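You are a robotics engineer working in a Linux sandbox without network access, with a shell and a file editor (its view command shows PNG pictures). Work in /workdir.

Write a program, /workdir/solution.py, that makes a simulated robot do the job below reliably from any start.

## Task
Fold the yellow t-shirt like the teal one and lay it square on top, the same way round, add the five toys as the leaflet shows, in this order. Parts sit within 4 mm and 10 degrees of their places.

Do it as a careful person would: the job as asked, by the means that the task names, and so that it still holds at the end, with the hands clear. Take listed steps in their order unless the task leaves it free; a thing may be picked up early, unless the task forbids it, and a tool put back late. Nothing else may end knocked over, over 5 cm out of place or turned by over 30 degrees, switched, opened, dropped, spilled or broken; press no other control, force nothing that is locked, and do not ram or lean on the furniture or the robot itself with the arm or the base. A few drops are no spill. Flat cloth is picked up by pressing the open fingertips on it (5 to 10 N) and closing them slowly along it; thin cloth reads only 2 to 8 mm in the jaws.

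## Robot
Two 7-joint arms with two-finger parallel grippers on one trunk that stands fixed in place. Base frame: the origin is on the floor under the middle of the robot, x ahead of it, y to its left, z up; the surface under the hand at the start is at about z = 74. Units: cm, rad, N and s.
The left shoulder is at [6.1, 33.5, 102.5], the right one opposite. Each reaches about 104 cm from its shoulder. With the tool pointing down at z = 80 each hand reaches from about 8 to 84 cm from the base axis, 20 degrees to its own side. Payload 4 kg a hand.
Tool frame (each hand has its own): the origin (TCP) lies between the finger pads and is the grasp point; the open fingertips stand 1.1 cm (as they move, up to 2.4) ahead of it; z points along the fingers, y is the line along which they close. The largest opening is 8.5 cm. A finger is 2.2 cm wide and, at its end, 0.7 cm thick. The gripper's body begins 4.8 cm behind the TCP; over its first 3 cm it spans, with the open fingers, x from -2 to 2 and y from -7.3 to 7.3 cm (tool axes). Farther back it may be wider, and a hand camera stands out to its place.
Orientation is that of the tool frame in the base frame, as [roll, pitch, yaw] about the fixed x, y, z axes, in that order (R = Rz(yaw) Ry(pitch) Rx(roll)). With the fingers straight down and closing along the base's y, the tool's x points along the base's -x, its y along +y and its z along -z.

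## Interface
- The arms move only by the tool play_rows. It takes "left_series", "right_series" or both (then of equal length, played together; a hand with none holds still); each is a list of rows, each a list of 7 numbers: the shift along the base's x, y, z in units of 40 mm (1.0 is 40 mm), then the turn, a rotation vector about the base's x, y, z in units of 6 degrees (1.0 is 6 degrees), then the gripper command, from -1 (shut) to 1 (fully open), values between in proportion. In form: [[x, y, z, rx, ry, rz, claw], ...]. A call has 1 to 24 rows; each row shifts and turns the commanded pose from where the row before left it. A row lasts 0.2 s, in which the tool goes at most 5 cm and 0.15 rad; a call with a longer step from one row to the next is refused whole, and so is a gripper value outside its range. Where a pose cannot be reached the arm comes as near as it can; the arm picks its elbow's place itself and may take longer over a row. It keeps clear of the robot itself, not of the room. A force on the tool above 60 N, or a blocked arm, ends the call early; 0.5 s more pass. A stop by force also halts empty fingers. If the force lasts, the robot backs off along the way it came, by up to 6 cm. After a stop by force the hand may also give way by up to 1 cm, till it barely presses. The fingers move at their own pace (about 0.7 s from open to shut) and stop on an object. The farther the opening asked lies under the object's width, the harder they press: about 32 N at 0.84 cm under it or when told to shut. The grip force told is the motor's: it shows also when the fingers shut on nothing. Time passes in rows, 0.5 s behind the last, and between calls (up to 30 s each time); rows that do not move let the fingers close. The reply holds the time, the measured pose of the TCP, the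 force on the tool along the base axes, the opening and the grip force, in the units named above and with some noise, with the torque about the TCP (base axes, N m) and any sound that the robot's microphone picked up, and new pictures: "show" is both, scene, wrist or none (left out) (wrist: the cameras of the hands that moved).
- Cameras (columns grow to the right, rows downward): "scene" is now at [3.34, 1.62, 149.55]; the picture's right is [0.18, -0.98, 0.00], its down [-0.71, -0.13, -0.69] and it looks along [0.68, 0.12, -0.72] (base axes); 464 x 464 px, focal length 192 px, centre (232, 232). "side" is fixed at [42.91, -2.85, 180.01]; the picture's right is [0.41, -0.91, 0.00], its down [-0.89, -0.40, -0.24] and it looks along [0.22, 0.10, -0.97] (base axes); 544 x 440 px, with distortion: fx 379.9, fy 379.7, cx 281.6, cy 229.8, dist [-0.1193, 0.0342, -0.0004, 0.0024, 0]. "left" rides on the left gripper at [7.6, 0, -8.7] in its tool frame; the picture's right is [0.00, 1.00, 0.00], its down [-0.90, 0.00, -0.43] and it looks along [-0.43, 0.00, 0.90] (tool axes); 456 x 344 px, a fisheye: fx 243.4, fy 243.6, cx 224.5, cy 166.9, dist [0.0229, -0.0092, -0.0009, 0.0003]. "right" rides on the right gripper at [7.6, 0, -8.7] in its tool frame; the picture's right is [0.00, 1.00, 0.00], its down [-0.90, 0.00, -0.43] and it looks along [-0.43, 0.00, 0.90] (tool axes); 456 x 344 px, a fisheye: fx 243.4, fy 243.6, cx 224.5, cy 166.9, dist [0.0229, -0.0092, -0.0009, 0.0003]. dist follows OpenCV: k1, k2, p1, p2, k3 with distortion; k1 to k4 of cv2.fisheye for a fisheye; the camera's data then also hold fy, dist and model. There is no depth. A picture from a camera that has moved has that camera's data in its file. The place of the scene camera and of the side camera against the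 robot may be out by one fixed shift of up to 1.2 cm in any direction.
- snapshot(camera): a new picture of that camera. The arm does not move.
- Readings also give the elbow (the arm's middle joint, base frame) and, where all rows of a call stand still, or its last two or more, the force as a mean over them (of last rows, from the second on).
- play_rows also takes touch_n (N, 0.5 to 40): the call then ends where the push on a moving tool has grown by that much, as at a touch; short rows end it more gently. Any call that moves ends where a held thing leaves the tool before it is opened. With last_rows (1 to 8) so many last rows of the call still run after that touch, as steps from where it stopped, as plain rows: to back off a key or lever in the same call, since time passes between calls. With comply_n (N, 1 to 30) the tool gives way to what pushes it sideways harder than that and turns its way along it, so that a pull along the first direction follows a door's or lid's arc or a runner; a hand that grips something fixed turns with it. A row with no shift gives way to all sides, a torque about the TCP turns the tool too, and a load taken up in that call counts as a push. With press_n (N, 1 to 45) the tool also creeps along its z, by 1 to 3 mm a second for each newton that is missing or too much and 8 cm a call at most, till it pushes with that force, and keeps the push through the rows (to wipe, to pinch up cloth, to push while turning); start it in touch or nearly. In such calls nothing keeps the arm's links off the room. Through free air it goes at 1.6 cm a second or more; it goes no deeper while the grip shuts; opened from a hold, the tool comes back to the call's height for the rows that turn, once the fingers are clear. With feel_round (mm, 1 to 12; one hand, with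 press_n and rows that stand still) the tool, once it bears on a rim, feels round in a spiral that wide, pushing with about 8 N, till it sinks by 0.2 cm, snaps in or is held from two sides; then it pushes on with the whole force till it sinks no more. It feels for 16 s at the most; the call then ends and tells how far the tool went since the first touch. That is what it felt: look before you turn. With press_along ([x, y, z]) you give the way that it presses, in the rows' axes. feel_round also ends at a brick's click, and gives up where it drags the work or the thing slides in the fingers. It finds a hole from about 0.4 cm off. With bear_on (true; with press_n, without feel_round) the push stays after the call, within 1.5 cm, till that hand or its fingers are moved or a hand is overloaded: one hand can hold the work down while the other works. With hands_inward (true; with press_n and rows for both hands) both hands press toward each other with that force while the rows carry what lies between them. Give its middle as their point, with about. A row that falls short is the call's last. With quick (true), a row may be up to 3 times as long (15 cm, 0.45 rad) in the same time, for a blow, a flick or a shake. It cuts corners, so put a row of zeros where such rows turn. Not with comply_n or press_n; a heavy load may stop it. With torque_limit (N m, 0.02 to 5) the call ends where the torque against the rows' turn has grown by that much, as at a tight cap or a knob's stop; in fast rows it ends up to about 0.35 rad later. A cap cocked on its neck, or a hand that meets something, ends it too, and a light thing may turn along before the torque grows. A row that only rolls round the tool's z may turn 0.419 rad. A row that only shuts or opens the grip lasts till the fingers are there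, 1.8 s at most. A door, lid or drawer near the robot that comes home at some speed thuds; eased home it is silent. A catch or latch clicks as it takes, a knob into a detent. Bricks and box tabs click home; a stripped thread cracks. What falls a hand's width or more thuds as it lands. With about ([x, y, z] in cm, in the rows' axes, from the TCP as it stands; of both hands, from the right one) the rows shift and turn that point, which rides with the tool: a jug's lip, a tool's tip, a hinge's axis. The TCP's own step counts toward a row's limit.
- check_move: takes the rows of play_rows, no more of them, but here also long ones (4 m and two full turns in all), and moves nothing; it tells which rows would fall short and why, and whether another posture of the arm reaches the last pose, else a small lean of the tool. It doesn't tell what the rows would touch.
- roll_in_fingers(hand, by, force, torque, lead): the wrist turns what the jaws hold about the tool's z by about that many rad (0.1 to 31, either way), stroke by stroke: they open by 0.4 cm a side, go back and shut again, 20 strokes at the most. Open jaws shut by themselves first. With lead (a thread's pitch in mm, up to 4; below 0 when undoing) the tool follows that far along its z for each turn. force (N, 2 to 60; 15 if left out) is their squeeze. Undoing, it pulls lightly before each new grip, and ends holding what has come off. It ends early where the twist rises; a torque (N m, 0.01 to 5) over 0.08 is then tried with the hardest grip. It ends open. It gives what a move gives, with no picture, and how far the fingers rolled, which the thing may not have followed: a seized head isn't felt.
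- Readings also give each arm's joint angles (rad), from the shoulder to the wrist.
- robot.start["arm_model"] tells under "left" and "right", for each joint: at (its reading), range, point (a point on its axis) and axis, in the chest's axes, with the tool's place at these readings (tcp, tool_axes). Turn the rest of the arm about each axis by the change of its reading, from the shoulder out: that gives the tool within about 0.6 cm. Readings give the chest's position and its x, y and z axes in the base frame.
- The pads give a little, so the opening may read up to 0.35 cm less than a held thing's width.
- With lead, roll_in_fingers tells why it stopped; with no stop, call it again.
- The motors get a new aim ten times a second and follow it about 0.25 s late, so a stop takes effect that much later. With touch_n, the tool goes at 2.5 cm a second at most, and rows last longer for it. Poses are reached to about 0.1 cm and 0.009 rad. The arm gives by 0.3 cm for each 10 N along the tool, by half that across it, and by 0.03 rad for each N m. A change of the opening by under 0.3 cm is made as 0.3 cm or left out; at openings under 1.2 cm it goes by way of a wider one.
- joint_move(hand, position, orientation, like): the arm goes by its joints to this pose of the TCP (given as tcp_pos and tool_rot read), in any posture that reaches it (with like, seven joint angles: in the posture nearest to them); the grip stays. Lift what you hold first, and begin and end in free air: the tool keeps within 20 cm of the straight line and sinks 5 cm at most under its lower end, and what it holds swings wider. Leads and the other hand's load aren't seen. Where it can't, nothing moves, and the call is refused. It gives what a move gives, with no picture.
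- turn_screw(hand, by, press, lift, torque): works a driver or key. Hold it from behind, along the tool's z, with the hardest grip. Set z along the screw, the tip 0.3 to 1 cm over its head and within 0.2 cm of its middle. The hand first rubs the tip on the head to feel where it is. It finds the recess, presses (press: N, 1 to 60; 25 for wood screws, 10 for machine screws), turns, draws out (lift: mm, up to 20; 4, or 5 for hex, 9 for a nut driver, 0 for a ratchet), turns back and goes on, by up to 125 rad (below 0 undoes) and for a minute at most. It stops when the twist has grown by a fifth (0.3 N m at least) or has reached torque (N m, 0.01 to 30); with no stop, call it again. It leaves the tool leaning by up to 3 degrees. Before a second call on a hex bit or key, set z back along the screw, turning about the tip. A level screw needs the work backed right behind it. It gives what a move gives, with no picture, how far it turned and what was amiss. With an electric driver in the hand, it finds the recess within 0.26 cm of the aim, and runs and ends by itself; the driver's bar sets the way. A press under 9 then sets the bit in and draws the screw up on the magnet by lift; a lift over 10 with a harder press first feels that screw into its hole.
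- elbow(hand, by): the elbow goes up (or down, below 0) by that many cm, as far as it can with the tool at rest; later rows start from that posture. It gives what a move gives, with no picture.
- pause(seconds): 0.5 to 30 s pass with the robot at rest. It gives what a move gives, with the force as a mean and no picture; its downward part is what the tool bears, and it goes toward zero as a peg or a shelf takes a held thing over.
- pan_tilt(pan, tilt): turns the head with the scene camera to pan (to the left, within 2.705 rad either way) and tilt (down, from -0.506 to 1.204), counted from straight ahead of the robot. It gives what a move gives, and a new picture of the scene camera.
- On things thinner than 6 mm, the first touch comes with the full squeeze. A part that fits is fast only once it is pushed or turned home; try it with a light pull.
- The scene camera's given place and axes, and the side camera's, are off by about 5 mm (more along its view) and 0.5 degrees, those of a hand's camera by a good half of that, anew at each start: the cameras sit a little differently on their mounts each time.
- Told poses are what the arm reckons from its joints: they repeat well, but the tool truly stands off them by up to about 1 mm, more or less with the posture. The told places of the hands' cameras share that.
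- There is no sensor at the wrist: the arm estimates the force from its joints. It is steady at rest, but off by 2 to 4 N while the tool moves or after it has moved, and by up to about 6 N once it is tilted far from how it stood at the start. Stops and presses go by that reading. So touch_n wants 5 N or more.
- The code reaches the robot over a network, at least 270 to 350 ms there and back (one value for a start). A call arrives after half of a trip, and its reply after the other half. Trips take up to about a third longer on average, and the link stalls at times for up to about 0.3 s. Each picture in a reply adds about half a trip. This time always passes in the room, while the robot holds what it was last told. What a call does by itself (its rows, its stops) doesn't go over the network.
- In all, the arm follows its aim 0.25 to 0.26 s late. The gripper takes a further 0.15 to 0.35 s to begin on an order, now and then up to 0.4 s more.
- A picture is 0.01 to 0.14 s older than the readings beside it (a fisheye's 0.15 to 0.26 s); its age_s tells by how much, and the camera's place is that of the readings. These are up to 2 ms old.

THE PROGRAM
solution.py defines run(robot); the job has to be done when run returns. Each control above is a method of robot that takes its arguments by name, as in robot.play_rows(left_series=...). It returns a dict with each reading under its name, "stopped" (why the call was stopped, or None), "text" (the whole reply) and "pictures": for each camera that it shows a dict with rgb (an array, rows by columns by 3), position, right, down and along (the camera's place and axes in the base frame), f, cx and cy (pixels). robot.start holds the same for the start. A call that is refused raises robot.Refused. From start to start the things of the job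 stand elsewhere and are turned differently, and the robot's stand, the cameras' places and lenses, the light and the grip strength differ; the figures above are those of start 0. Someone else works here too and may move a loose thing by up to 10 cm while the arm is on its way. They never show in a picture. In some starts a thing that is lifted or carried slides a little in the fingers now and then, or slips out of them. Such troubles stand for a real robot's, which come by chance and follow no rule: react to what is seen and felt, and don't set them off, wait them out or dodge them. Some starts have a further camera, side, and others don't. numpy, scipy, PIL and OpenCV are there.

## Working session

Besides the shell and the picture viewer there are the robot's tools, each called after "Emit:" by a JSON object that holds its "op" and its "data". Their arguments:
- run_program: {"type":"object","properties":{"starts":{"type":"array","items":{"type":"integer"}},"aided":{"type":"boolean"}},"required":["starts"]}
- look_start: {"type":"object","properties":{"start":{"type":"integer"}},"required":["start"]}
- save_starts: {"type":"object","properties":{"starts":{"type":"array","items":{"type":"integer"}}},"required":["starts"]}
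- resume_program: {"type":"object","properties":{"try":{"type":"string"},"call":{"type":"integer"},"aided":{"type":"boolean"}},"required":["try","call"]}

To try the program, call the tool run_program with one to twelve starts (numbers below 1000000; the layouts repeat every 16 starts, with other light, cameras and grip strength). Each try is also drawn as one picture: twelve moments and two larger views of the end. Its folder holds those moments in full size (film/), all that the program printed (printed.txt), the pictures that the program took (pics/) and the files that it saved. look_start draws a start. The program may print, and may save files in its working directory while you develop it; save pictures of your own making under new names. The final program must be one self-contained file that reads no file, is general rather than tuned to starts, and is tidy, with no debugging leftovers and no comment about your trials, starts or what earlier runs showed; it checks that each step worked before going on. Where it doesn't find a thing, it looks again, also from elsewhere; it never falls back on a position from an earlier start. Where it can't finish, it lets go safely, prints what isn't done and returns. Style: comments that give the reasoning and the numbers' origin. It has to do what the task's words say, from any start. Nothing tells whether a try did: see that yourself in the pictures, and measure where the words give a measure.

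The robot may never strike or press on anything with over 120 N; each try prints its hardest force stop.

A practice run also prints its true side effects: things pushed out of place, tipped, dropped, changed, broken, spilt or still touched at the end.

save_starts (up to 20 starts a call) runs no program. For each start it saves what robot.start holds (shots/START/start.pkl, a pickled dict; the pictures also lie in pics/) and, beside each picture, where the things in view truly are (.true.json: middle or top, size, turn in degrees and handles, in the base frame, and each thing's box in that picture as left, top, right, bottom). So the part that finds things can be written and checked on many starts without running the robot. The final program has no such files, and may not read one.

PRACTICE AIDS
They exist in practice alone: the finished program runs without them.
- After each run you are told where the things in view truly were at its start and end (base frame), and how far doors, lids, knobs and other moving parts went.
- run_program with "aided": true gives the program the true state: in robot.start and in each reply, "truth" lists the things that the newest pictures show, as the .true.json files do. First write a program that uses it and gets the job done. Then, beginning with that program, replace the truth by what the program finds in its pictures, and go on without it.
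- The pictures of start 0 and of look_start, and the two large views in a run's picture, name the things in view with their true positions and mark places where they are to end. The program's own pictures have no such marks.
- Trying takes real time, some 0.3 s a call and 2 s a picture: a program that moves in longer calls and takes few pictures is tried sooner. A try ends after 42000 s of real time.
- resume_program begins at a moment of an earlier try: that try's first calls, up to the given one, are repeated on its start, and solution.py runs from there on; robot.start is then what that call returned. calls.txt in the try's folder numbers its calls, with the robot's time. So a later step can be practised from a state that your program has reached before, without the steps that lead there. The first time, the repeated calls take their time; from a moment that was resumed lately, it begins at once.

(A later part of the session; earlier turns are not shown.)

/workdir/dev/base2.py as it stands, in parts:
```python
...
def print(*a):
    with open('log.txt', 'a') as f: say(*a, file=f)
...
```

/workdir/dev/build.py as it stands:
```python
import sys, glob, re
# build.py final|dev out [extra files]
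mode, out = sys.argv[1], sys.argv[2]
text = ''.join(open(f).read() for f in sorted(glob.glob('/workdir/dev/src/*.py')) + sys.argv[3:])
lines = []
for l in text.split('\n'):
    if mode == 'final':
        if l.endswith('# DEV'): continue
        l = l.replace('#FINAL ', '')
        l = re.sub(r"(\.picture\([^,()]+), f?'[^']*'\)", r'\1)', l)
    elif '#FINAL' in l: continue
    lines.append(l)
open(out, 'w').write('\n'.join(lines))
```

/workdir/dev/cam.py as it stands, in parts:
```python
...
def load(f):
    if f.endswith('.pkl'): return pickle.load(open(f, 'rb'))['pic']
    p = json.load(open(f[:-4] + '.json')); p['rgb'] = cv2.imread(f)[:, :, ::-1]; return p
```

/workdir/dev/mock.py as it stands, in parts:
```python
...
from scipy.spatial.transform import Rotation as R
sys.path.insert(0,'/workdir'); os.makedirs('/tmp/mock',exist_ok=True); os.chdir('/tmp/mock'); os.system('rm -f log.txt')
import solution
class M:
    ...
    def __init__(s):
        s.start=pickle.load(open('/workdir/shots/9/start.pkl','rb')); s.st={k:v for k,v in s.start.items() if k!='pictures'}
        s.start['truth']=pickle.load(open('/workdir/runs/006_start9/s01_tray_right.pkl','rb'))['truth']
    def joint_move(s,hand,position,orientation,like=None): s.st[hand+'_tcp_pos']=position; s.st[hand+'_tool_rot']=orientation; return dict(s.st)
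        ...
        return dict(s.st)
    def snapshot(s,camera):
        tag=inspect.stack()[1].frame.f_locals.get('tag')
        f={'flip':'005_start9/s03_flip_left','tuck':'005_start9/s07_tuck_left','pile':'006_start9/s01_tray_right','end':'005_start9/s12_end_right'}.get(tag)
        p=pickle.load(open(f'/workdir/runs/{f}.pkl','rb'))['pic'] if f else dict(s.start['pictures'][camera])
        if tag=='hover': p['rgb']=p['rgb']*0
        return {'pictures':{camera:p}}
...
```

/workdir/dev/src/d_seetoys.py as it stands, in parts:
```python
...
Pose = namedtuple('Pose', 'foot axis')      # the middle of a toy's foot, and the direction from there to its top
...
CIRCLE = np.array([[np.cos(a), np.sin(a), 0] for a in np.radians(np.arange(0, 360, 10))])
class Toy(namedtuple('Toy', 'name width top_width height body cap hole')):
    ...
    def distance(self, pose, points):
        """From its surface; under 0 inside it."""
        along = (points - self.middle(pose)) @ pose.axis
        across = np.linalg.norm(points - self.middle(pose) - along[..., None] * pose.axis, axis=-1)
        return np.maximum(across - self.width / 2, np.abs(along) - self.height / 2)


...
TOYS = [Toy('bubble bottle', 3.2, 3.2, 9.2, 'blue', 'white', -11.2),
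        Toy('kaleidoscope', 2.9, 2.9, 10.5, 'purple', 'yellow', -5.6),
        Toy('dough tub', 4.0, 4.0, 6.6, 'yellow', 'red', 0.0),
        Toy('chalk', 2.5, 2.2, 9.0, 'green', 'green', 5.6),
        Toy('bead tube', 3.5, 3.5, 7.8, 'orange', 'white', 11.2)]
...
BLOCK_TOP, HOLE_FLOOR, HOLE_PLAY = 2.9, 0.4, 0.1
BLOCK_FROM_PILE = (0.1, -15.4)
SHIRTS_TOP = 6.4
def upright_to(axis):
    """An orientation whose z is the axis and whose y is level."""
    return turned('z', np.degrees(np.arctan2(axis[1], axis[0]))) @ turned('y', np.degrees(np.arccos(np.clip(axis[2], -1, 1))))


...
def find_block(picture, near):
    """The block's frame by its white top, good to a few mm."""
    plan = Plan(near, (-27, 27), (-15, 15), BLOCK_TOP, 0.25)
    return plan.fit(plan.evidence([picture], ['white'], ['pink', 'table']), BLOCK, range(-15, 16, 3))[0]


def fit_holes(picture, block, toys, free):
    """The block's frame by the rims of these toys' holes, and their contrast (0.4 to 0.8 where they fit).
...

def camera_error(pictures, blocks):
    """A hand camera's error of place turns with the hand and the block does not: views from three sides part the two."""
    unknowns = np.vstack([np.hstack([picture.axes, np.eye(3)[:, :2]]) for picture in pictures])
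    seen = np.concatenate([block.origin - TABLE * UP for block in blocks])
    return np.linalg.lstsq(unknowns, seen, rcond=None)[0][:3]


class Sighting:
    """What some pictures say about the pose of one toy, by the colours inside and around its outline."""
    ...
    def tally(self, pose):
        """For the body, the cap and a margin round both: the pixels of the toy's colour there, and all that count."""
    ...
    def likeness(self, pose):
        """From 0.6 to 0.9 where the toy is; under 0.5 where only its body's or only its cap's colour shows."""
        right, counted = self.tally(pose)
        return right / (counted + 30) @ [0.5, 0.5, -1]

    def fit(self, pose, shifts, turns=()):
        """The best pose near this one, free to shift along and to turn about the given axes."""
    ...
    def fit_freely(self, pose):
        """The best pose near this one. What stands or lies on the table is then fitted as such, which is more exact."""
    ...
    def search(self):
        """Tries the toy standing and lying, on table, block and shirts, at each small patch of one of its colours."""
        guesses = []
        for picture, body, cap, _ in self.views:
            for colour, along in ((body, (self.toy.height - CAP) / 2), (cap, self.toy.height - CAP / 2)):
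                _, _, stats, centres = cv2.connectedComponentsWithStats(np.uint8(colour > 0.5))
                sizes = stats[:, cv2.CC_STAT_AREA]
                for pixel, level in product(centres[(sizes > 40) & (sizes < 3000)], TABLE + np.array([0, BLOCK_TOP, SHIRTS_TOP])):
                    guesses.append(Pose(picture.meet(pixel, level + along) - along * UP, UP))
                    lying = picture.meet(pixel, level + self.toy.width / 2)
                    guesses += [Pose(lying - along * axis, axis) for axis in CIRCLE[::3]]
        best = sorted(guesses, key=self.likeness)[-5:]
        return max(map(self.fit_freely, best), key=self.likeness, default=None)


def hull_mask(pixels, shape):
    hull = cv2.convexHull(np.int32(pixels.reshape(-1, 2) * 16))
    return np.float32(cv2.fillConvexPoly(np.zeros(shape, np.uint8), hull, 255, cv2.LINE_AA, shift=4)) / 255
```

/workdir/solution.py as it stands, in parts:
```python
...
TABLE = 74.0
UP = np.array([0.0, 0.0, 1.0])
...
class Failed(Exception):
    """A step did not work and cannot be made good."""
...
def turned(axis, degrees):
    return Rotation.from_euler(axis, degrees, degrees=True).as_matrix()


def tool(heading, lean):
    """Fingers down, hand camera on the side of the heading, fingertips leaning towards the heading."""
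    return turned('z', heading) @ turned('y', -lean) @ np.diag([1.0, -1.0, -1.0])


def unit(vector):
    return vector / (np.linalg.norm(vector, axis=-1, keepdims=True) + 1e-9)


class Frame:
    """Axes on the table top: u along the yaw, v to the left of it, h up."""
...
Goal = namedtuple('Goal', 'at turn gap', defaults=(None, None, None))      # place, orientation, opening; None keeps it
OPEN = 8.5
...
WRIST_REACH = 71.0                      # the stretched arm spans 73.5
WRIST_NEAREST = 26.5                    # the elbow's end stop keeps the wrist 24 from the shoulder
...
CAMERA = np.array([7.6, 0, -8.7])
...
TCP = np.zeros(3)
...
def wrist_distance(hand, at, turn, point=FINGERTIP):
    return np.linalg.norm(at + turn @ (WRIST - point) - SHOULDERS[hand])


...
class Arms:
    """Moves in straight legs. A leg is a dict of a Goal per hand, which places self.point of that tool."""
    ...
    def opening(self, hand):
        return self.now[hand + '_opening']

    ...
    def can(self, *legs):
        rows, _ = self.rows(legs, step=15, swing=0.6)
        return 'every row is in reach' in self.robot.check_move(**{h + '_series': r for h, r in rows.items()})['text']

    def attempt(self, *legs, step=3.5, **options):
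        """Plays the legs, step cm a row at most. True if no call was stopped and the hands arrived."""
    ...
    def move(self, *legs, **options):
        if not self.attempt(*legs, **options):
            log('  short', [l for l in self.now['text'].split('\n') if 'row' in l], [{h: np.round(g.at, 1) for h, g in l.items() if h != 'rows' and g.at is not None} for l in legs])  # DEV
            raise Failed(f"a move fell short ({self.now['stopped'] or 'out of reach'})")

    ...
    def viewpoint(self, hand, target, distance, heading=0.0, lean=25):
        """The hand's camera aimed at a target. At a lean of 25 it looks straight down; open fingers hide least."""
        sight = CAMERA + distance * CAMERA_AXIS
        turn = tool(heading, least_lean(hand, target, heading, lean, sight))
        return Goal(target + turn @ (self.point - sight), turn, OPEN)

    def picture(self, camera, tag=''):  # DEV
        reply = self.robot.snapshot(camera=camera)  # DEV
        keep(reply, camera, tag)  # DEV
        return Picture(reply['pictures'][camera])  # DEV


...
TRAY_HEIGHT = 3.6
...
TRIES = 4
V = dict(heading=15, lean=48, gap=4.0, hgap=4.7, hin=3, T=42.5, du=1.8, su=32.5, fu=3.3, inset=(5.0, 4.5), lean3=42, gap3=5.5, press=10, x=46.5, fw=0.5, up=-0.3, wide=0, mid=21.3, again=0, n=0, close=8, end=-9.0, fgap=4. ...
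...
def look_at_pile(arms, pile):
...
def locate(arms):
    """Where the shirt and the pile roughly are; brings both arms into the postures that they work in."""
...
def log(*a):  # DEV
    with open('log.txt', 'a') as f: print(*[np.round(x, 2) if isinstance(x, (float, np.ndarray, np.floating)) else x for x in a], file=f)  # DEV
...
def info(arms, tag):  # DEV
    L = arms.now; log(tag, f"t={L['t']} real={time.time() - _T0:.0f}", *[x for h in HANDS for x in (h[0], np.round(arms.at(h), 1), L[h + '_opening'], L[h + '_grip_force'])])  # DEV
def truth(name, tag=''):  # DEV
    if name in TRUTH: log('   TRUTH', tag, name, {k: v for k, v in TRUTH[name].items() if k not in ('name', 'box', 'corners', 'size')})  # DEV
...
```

```bash
cd /workdir; python3 - <<'E'
s=open('dev/src/d_seetoys.py').read()
s=s.replace('''        best = sorted(guesses, key=self.likeness)[-5:]
        return max(map(self.fit_freely, best), key=self.likeness, default=None)
''','''        poses = [self.fit_freely(guess) for guess in sorted(guesses, key=self.likeness)[-6:]]
        resting = [pose for pose in poses if -1 < self.toy.rings(pose, [0, self.toy.height])[..., 2].min() - TABLE < 8]
        return max((pose for pose in resting if self.likeness(pose) > 0.5), key=self.likeness, default=None)
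''')
s=s.replace('''def hull_mask(''','''def is_seated(toy, block, pictures):
    """Do body and cap both show where the part of a seated toy over the block must be?"""
    stub = toy._replace(height=toy.height + HOLE_FLOOR - BLOCK_TOP)
    right, counted = Sighting(stub, pictures).tally(Pose(block(toy.hole, 0, BLOCK_TOP), UP))
    log('  seated', toy.name, right / (counted + 30), counted)  # DEV
    return min(right[:2] / (counted[:2] + 30)) > 0.5


def hull_mask(''')
open('dev/src/d_seetoys.py','w').write(s)
E
cat > dev/src/e_toys.py <<'E'


# ---------------------------------------------------------------- the toys

LEAN = 15           # lets the hand camera see the toy between the fingers
ABOVE = 15.0        # with the TCP this high, the fingertips pass 1.7 over the tallest toy
# Boxes in the block's frame: table, tray, shirts, and the strip behind the tray where the leaflet stands.
FIXTURES = np.array([[(-99, -99, -9), (99, 99, 0)], [(-14.6, -3.6, 0), (14.6, 28, TRAY_HEIGHT)],
                     [(-12, 5, 0), (12, 26, SHIRTS_TOP)], [(22, -19, 0), (50, 35, 27)]])


def hand_points(gap):
    """Corners of the fingers, their links, the gripper's body and the camera, in the tool frame."""
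    side = gap / 2
    profile = [(1.1, side + 0.7, 2.2), (1.1, side + 1.4, -1), (1.4, side + 2.8, -3), (2, 7, -5), (2, 3.5, -5), (2, 0, -5),
               (2, 7, -8), (4.5, 3, -12), (4.5, 0, -12), (4.5, 3, -20), (4.5, 0, -20)]
    signs = np.array(list(product((-1, 1), repeat=3)))
    return np.vstack([(np.array(profile)[:, None] * signs[1::2]).reshape(-1, 3), CAMERA + 2 * signs])


class Packer:
    """Seats the toys with the right hand."""

    def __init__(self, arms, pile):
        self.arms = arms
        arms.move({'left': Goal(pile(-5, 36, 25), tool(-45, 30), OPEN)})
        arms.point = TCP
        self.block = Frame(pile(*BLOCK_FROM_PILE), pile.yaw)
        self.poses, self.loose = {}, list(TOYS)

    # ---- looking

    def look(self, target, distance, heading, lean=30):
        self.travel(self.arms.viewpoint('right', target, distance, self.block.yaw + heading, lean))
        return self.arms.picture('right', 'look')

    def look_round(self):
        """Two pictures of the toys from opposite sides, and one from straight over the block."""
        return [self.look(self.block(0, -15, 3), 30, 65, 35), self.look(self.block(0, -4, 3), 30, -80, 35),
                self.look(self.block(-2, 0, 3), 26, 0, 25)]

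    def calibrate(self):
        """The hand camera's told place is some mm off, more than a hole allows; the five empty holes show how much."""
        for _ in range(TRIES):
            pictures = self.look_round()
            self.block = find_block(pictures[-1], self.block)
            blocks, contrasts = zip(*(fit_holes(picture, find_block(picture, self.block), TOYS, 4) for picture in pictures))
            error = camera_error(pictures, blocks)
            places = np.array([block.origin - picture.axes @ error for block, picture in zip(blocks, pictures)])
            log('calibrate', error, np.array(contrasts), places.ravel(), [round(b.yaw, 2) for b in blocks]); truth('gift tray')  # DEV
            if min(contrasts) > 0.25 and np.ptp(places, axis=0).max() < 0.4:
                self.arms.camera_error['right'] = error
                self.block = Frame(places[-1], blocks[-1].yaw)
                return
        raise Failed('the holes in the block are not to be seen')

    def survey(self):
        """Looks where the block and all the toys are now."""
        pictures = self.look_round()
        for start in (self.block, find_block(pictures[-1], self.block)):
            block, contrast = fit_holes(pictures[-1], start, self.loose[1:] or self.loose, 3 if len(self.loose) > 2 else 2)
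            log('block', block.origin, block.yaw, float(contrast))  # DEV
            if contrast > 0.35:
                self.block = block
                break
        self.loose = [toy for toy in TOYS if not is_seated(toy, self.block, pictures)]
        self.poses = {toy: Sighting(toy, pictures).search() if toy in self.loose
                      else Pose(self.block(toy.hole, 0, HOLE_FLOOR), UP) for toy in TOYS}
        # A toy that fell may have rolled off to the side, behind the tray or towards the robot.
        for u, v in ((-10, -32), (10, -32), (8, -8), (0, 15), (-12, -12), (-10, -50), (10, -50)):
            if not self.loose or self.poses[self.loose[0]] is not None:
                break
            pictures = pictures[-1:] + [self.look(self.block(u, v), 40, 0, 25)]
            self.poses[self.loose[0]] = Sighting(self.loose[0], pictures).search()
        for toy in self.loose: p = self.poses[toy]; log('  pose', toy.name, *(() if p is None else (toy.middle(p), p.axis, Sighting(toy, pictures).likeness(p)))); truth(toy.name.replace('chalk', 'sidewalk chalk'))  # DEV

    def look_closely(self, toy):
        """The toy's exact pose, or None if it is no longer there."""
        pose = self.poses[toy]
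        if pose.axis[2] == 1:
            self.travel(self.grasp(toy))
            sighting = Sighting(toy, [self.arms.picture('right', 'hover')])
            pose = sighting.fit(pose, np.eye(3)[:2])
        else:
            middle = toy.middle(pose)
            sighting = Sighting(toy, [self.look(middle + [1, side, 0], 24, 0, 25) for side in (-6, 6)])
            pose = sighting.fit_freely(pose)
        log('  close', toy.name, toy.middle(pose), pose.axis, sighting.likeness(pose)); truth(toy.name.replace('chalk', 'sidewalk chalk'))  # DEV
        return pose if sighting.likeness(pose) > 0.45 else None

    # ---- planning

    def crowding(self, toy, goal, held=()):
        """The sum over all other things of how far, squared, the hand and what it holds come nearer to them than 1 cm."""
        points = goal.at + np.vstack([hand_points(goal.gap), *held]) @ goal.turn.T
        local = self.block.local(points)[:, None]
        gaps = list(np.maximum(FIXTURES[:, 0] - local, local - FIXTURES[:, 1]).max(axis=2).min(axis=0))
        gaps += [other.distance(pose, points).min() for other, pose in self.poses.items() if other != toy and pose is not None]
        return np.sum(np.clip(1 - np.array(gaps), 0, 3) ** 2)

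    def grasp(self, toy):
        """The roomiest grasp in reach: from above the toy's top if it stands, else from its side."""
        pose = self.poses[toy]
        # Deep, to guide a toy that slides; but the fingertips (2.4 lower) must end over the tray's wall.
        at = pose.foot + max(toy.height - 3, 5.9) * pose.axis
        if pose.axis[2] > 0.7:
            options = [(Goal(at, Rotation.align_vectors([pose.axis], [UP])[0].as_matrix() @ tool(heading, LEAN), toy.width + 2.2),
                        abs(heading) / 600) for heading in range(-120, 121, 15)]
        else:
            # 25 or 40 degrees off the toy's normal, the hand still comes from above once the toy is upright.
            turns = [(upright_to(pose.axis) @ turned('z', roll) @ tool(heading, lean), abs(roll) / 100 + cost)
                     for roll in (0, -20, 20) for heading, lean, cost in ((0, 65, 0), (180, -50, 0.2))]
            options = [(Goal(at - turn[:, 2] * (2.9 - toy.width / 2), turn, toy.width + 2.6), cost) for turn, cost in turns]
        for goal, cost in sorted(options, key=lambda option: self.crowding(toy, option[0]) + option[1]):
            if self.arms.can({'right': self.over(goal)}, {'right': goal}):
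                return goal
        raise Failed(f'the {toy.name} is out of reach')

    def way(self, toy, held, end):
        """The lowest clear way to a place over the goal: a toy that slips from low down mostly stays on its feet."""
        start = Goal(self.arms.at('right'), self.arms.turn('right'), toy.width)
        spin = Rotation.from_matrix(end.turn @ start.turn.T).as_rotvec()
        half = (start.at + end.at) / 2
        ways = []
        for rise, via in product((0, 3.5, 7.5), [half] + [half + radius * side for radius in (5, 10) for side in CIRCLE[::6]]):
            corners = np.array([start.at, via, end.at])
            corners[:, 2] = max(start.at[2] + 1, end.at[2]) + rise
            goals = [Goal(np.array([np.interp(f, (0, 0.5, 1), c) for c in corners.T]),
                          Rotation.from_rotvec(spin * f).as_matrix() @ start.turn, toy.width) for f in np.linspace(0, 1, 21)]
            length = np.linalg.norm(np.diff(corners, axis=0), axis=1).sum()
            cost = max(self.crowding(toy, goal, held) for goal in goals) + 0.02 * rise + 0.003 * length
            ways.append((cost, [{'right': goal._replace(gap=None)} for goal in goals[::10]]))
        cost, legs = min(ways, key=lambda way: way[0])
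        log('  way', float(cost), *[leg['right'].at for leg in legs])  # DEV
        return legs + [{'right': end}]

    # ---- moving

    def over(self, goal):
        return goal._replace(at=np.append(goal.at[:2], max(goal.at[2], TABLE + ABOVE)))

    def travel(self, goal):
        """Straight up out of the toys, then across to the goal or to a place over it."""
        self.arms.move({'right': self.over(Goal(self.arms.at('right')))}, {'right': self.over(goal)})

    def lower(self, z):
        """Goes down to this height or till it touches, and tells how far it stayed over it."""
        self.arms.attempt({'right': Goal(np.append(self.arms.at('right')[:2], z))}, step=0.5, touch_n=6)
        return self.arms.at('right')[2] - z

    def set_gap(self, gap):
        self.arms.attempt({'right': Goal(gap=gap)}, {'right': Goal(), 'rows': 2})

    def holds(self, toy):
        # Empty jaws go on to the opening asked, 0.5 under the toy's width; the pads give by 0.15 at most here.
        return toy.width - 0.33 < self.arms.opening('right') < toy.width + 0.3

    def pick(self, toy):
        """Grips the toy and returns its pose in the tool frame, or None."""
        self.poses[toy] = pose = self.look_closely(toy)
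        if pose is None:
            return None
        grasp = self.grasp(toy)
        self.travel(grasp)
        log('  grasp', grasp.at, np.degrees(Rotation.from_matrix(grasp.turn).as_euler('xyz')), float(self.crowding(toy, grasp)))  # DEV
        if self.lower(grasp.at[2]) > 0.6:
            return None
        self.set_gap(toy.width - 0.5)       # about 20 N; the toys are thin plastic, card and chalk
        info(self.arms, '  grip')  # DEV
        turn = self.arms.turn('right')
        held = Pose((pose.foot - self.arms.at('right')) @ turn * [1, 0, 1], unit(pose.axis @ turn * [1, 0, 1]))   # the pads centre it
        return held if self.holds(toy) else None

    def upright_at(self, held, foot, heading):
        """The goal at which the held toy stands upright with its foot there."""
        turn = tool(self.block.yaw + heading, np.degrees(np.arctan2(held.axis[0], -held.axis[2])))
        return Goal(foot - turn @ held.foot, turn)

    def insert(self, toy, held):
        """Carries the toy to its hole and lowers it in. False if it is still in the hand and not seated."""
        # 1.2 over the tray's wall leaves room for the toy to slide down in the fingers.
        over = self.upright_at(held, self.block(toy.hole, 0, TRAY_HEIGHT + 1.2), 0)
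        floor = over.at[2] - (TRAY_HEIGHT + 1.2 - HOLE_FLOOR)
        if self.arms.attempt(*self.way(toy, toy.rings(held, [0, 3, 6])[:, ::3], over), step=2.5):
            self.arms.picture('right', 'above'); truth(toy.name.replace('chalk', 'sidewalk chalk')); log('  aim', over.at, self.arms.at('right'))  # DEV
            self.arms.attempt({'right': over._replace(at=over.at + V.get('miss', np.zeros(3)))})  # DEV
            for _ in range(3):
                short = self.lower(floor - 0.2)
                info(self.arms, f'  in {short:.2f}')  # DEV
                if short < 1.4 or not self.holds(toy):
                    return True
                # It bears on the rim, which is 2.5 over the floor.
                self.arms.attempt({'right': Goal(), 'rows': 2}, press_n=8, press_along=[0, 0, -1], feel_round=5)
                log('  felt', [l for l in self.arms.now['text'].split('\n') if 'fe' in l or 'sank' in l])  # DEV
            self.arms.attempt({'right': over})
        return not self.holds(toy)

    def stand(self, toy, held):
        """Stands the held toy on a free spot of the table, between the tray and the table's edge."""
        start = self.arms.at('right')
        ends = [self.upright_at(held, self.block(u, v, 2), heading)
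                for u, v, heading in product(range(-8, 13, 4), (-10, -15, -20), range(-135, 136, 45))]
        ends = [end for end in ends if WRIST_NEAREST + 3 < wrist_distance('right', end.at, end.turn, TCP) < WRIST_REACH - 3]
        rings = toy.rings(held, [0, 3, 6])[:, ::3]
        wide = toy._replace(width=toy.width + 6).rings(held._replace(foot=held.foot + 3 * held.axis), [0, 3])[:, ::3]

        def cost(end):      # with 3 cm round the toy for the next grasp
            spin = Rotation.from_matrix(end.turn @ self.arms.turn('right').T).magnitude()
            return (self.crowding(toy, end._replace(at=end.at - 2 * UP, gap=toy.width + 2.2), wide)
                    + 0.005 * np.linalg.norm(end.at - start) + 0.05 * spin)

        for end in sorted(ends, key=cost)[:12]:
            legs = self.way(toy, rings, end)
            if self.arms.can(*legs):
                break
        else:
            raise Failed(f'there is no room to stand the {toy.name} up')
        if self.arms.attempt(*legs, step=2.5):
            self.lower(end.at[2] - 3)
        info(self.arms, '  stood')  # DEV

    def run(self):
        """Each round looks afresh, so it makes no difference whether a toy was moved, slipped or fell."""
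        self.calibrate()
        for _ in range(len(TOYS) + 12):
            self.survey()
            if not self.loose:
                return
            toy = self.loose[0]
            if self.poses[toy] is None:
                raise Failed(f'the {toy.name} is not to be found')
            held = self.pick(toy)
            if held is not None and (self.poses[toy].axis[2] < 1 or not self.insert(toy, held)):
                self.stand(toy, held)
            self.set_gap(max(self.arms.gap['right'], toy.width + 1.4))
        raise Failed(f'the {toy.name} would not go into its hole')
E
cat > dev/x_toys.py <<'E'
def run(robot):
    arms = Arms(robot)
    try:
        shirt, pile = locate(arms)
        pile = look_at_pile(arms, pile)
        Packer(arms, pile).run()
        print('DONE'); info(arms, 'DONE')
    except Failed as e:
        print('FAILED', e); info(arms, 'failed'); arms.picture('scene', 'failed')
E
python3 dev/build.py dev solution.py dev/x_toys.py; python3 -c "import solution"
cat > dev/mock2.py <<'E'
import sys,pickle,glob,os,numpy as np,inspect
from scipy.spatial.transform import Rotation as R
sys.path.insert(0,'/workdir'); os.makedirs('/tmp/mock',exist_ok=True); os.chdir('/tmp/mock'); os.system('rm -f log.txt')
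import solution as S
src=open('/workdir/dev/mock.py').read(); exec(src[src.index('class M'):src.index('    def snapshot')])
n=[0]
def snapshot(s,camera):
    tag=inspect.stack()[1].frame.f_locals.get('tag')
    if tag=='look': n[0]+=1; f=['s04_holesC','s03_holesB','s02_holesA'][(n[0]-1)%3]
    else: f={'pile':'s01_tray','hover':'s07_hover0','above':'s10_above0','failed':'s01_tray'}[tag]
    return {'pictures':{camera:pickle.load(open(f'/workdir/runs/006_start9/{f}_right.pkl','rb'))['pic']}}
M.snapshot=snapshot
S.Packer.holds=lambda s,t: True
old=S.Packer.survey
def survey(s):
    old(s)
    if n[0]>7:
        t=S.TOYS[0]; s.poses[t]=S.Pose(np.array([55,-45,75.6]),S.unit(np.array([1.,1,0]))); S.Packer.look_closely=lambda s,t: s.poses[t]
    if n[0]>10: raise S.Failed('enough')
S.Packer.survey=survey
S.run(M()); print(open('log.txt').read())
E
time python3 dev/mock2.py
```

```text
FAILED enough
locate [51.35 36.   74.  ] 0.0 0.92 [59.6  -7.56 74.  ] 3.5 0.55
pile [60.4  -7.01 74.  ] 0.26 0.7
calibrate [-0.03 -0.28  0.05] [0.8  0.72 0.82] [ 60.19 -22.82  74.    60.21 -22.83  74.01  60.21 -22.78  73.98] [0.06, 0.05, 0.06]
block [ 60.21 -22.78  74.  ] 0.05 0.82
  seated bubble bottle [0.   0.35 0.  ] [ 847.65 2650.89 1700.6 ]
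  seated kaleidoscope [0. 0. 0.] [ 544.85 2895.12 2199.38]
  seated dough tub [0. 0. 0.] [  32.58 2299.24 2382.26]
  seated chalk [0. 0. 0.] [ 219.19 1518.74 1658.77]
  seated bead tube [0.   0.34 0.  ] [ 403.23 3093.76 2445.68]
  pose bubble bottle [ 50.19 -30.39  78.6 ] [0. 0. 1.] 0.73
  pose kaleidoscope [ 59.36 -33.42  79.25] [0. 0. 1.] 0.83
  pose dough tub [ 65.12 -41.51  77.3 ] [0. 0. 1.] 0.78
  pose chalk [ 72.12 -37.53  78.5 ] [0. 0. 1.] 0.82
  pose bead tube [ 79.6  -43.68  77.9 ] [0. 0. 1.] 0.67
  close bubble bottle [ 50.18 -30.32  78.6 ] [0. 0. 1.] 0.72
  grasp [ 50.18 -30.32  80.2 ] [180. -15. -45.] 0.0
  grip t=35.0 real=4 l [ 55.1  29.1 101.6] 8.5 0.1 r [ 50.2 -30.3  80.2] 2.7 0.1
  way 0.02 [ 50.18 -30.32  85.  ] [ 49.59 -26.55  85.  ] [ 49.01 -22.79  85.  ]
  aim [ 49.01 -22.79  85.  ] [ 49.01 -22.79  85.  ]
  in 0.00 t=41.8 real=4 l [ 55.1  29.1 101.6] 8.5 0.1 r [ 49.  -22.8  80.4] 2.7 0.1
block [ 60.2  -22.78  74.  ] 0.08 0.82
  seated bubble bottle [0.   0.35 0.  ] [ 844.22 2647.05 1700.1 ]
  seated kaleidoscope [0. 0. 0.] [ 540.87 2895.7  2201.99]
  seated dough tub [0. 0. 0.] [  33.83 2299.05 2379.88]
  seated chalk [0. 0. 0.] [ 220.53 1517.65 1660.96]
  seated bead tube [0.   0.34 0.  ] [ 403.46 3092.09 2446.83]
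  pose bubble bottle [ 50.19 -30.39  78.6 ] [0. 0. 1.] 0.73
  pose kaleidoscope [ 59.36 -33.42  79.25] [0. 0. 1.] 0.83
  pose dough tub [ 65.12 -41.51  77.3 ] [0. 0. 1.] 0.78
  pose chalk [ 72.12 -37.53  78.5 ] [0. 0. 1.] 0.82
  pose bead tube [ 79.6  -43.68  77.9 ] [0. 0. 1.] 0.67
  grasp [ 59.77 -40.23  76.78] [180.  25.  45.] 4.73
  grip t=65.6 real=8 l [ 55.1  29.1 101.6] 8.5 0.1 r [ 59.8 -40.2  76.8] 2.7 0.1
  way 0.09 [ 59.77 -40.23  86.25] [ 57.59 -41.92  86.25] [ 55.4  -43.62  86.25]
  stood t=72.39999999999999 real=8 l [ 55.1  29.1 101.6] 8.5 0.1 r [ 55.4 -43.6  79.7] 2.7 0.1
block [ 60.21 -22.78  74.  ] 0.03 0.82
  seated bubble bottle [0.   0.35 0.  ] [ 847.37 2652.01 1701.28]
  seated kaleidoscope [0. 0. 0.] [ 544.91 2894.04 2200.38]
  seated dough tub [0. 0. 0.] [  33.64 2297.69 2381.48]
  seated chalk [0. 0. 0.] [ 218.74 1520.17 1655.93]
  seated bead tube [0.   0.34 0.  ] [ 401.42 3095.03 2445.77]
  pose bubble bottle [ 50.19 -30.39  78.6 ] [0. 0. 1.] 0.73
  pose kaleidoscope [ 59.36 -33.42  79.25] [0. 0. 1.] 0.83
  pose dough tub [ 65.12 -41.51  77.3 ] [0. 0. 1.] 0.78
  pose chalk [ 72.12 -37.53  78.5 ] [0. 0. 1.] 0.82
  pose bead tube [ 79.6  -43.68  77.9 ] [0. 0. 1.] 0.67
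failed t=84.4 real=11 l [ 55.1  29.1 101.6] 8.5 0.1 r [ 55.2 -22.8  91.9] 8.5 0.1

real	0m11.592s
user	0m13.668s
sys	0m0.128s
```

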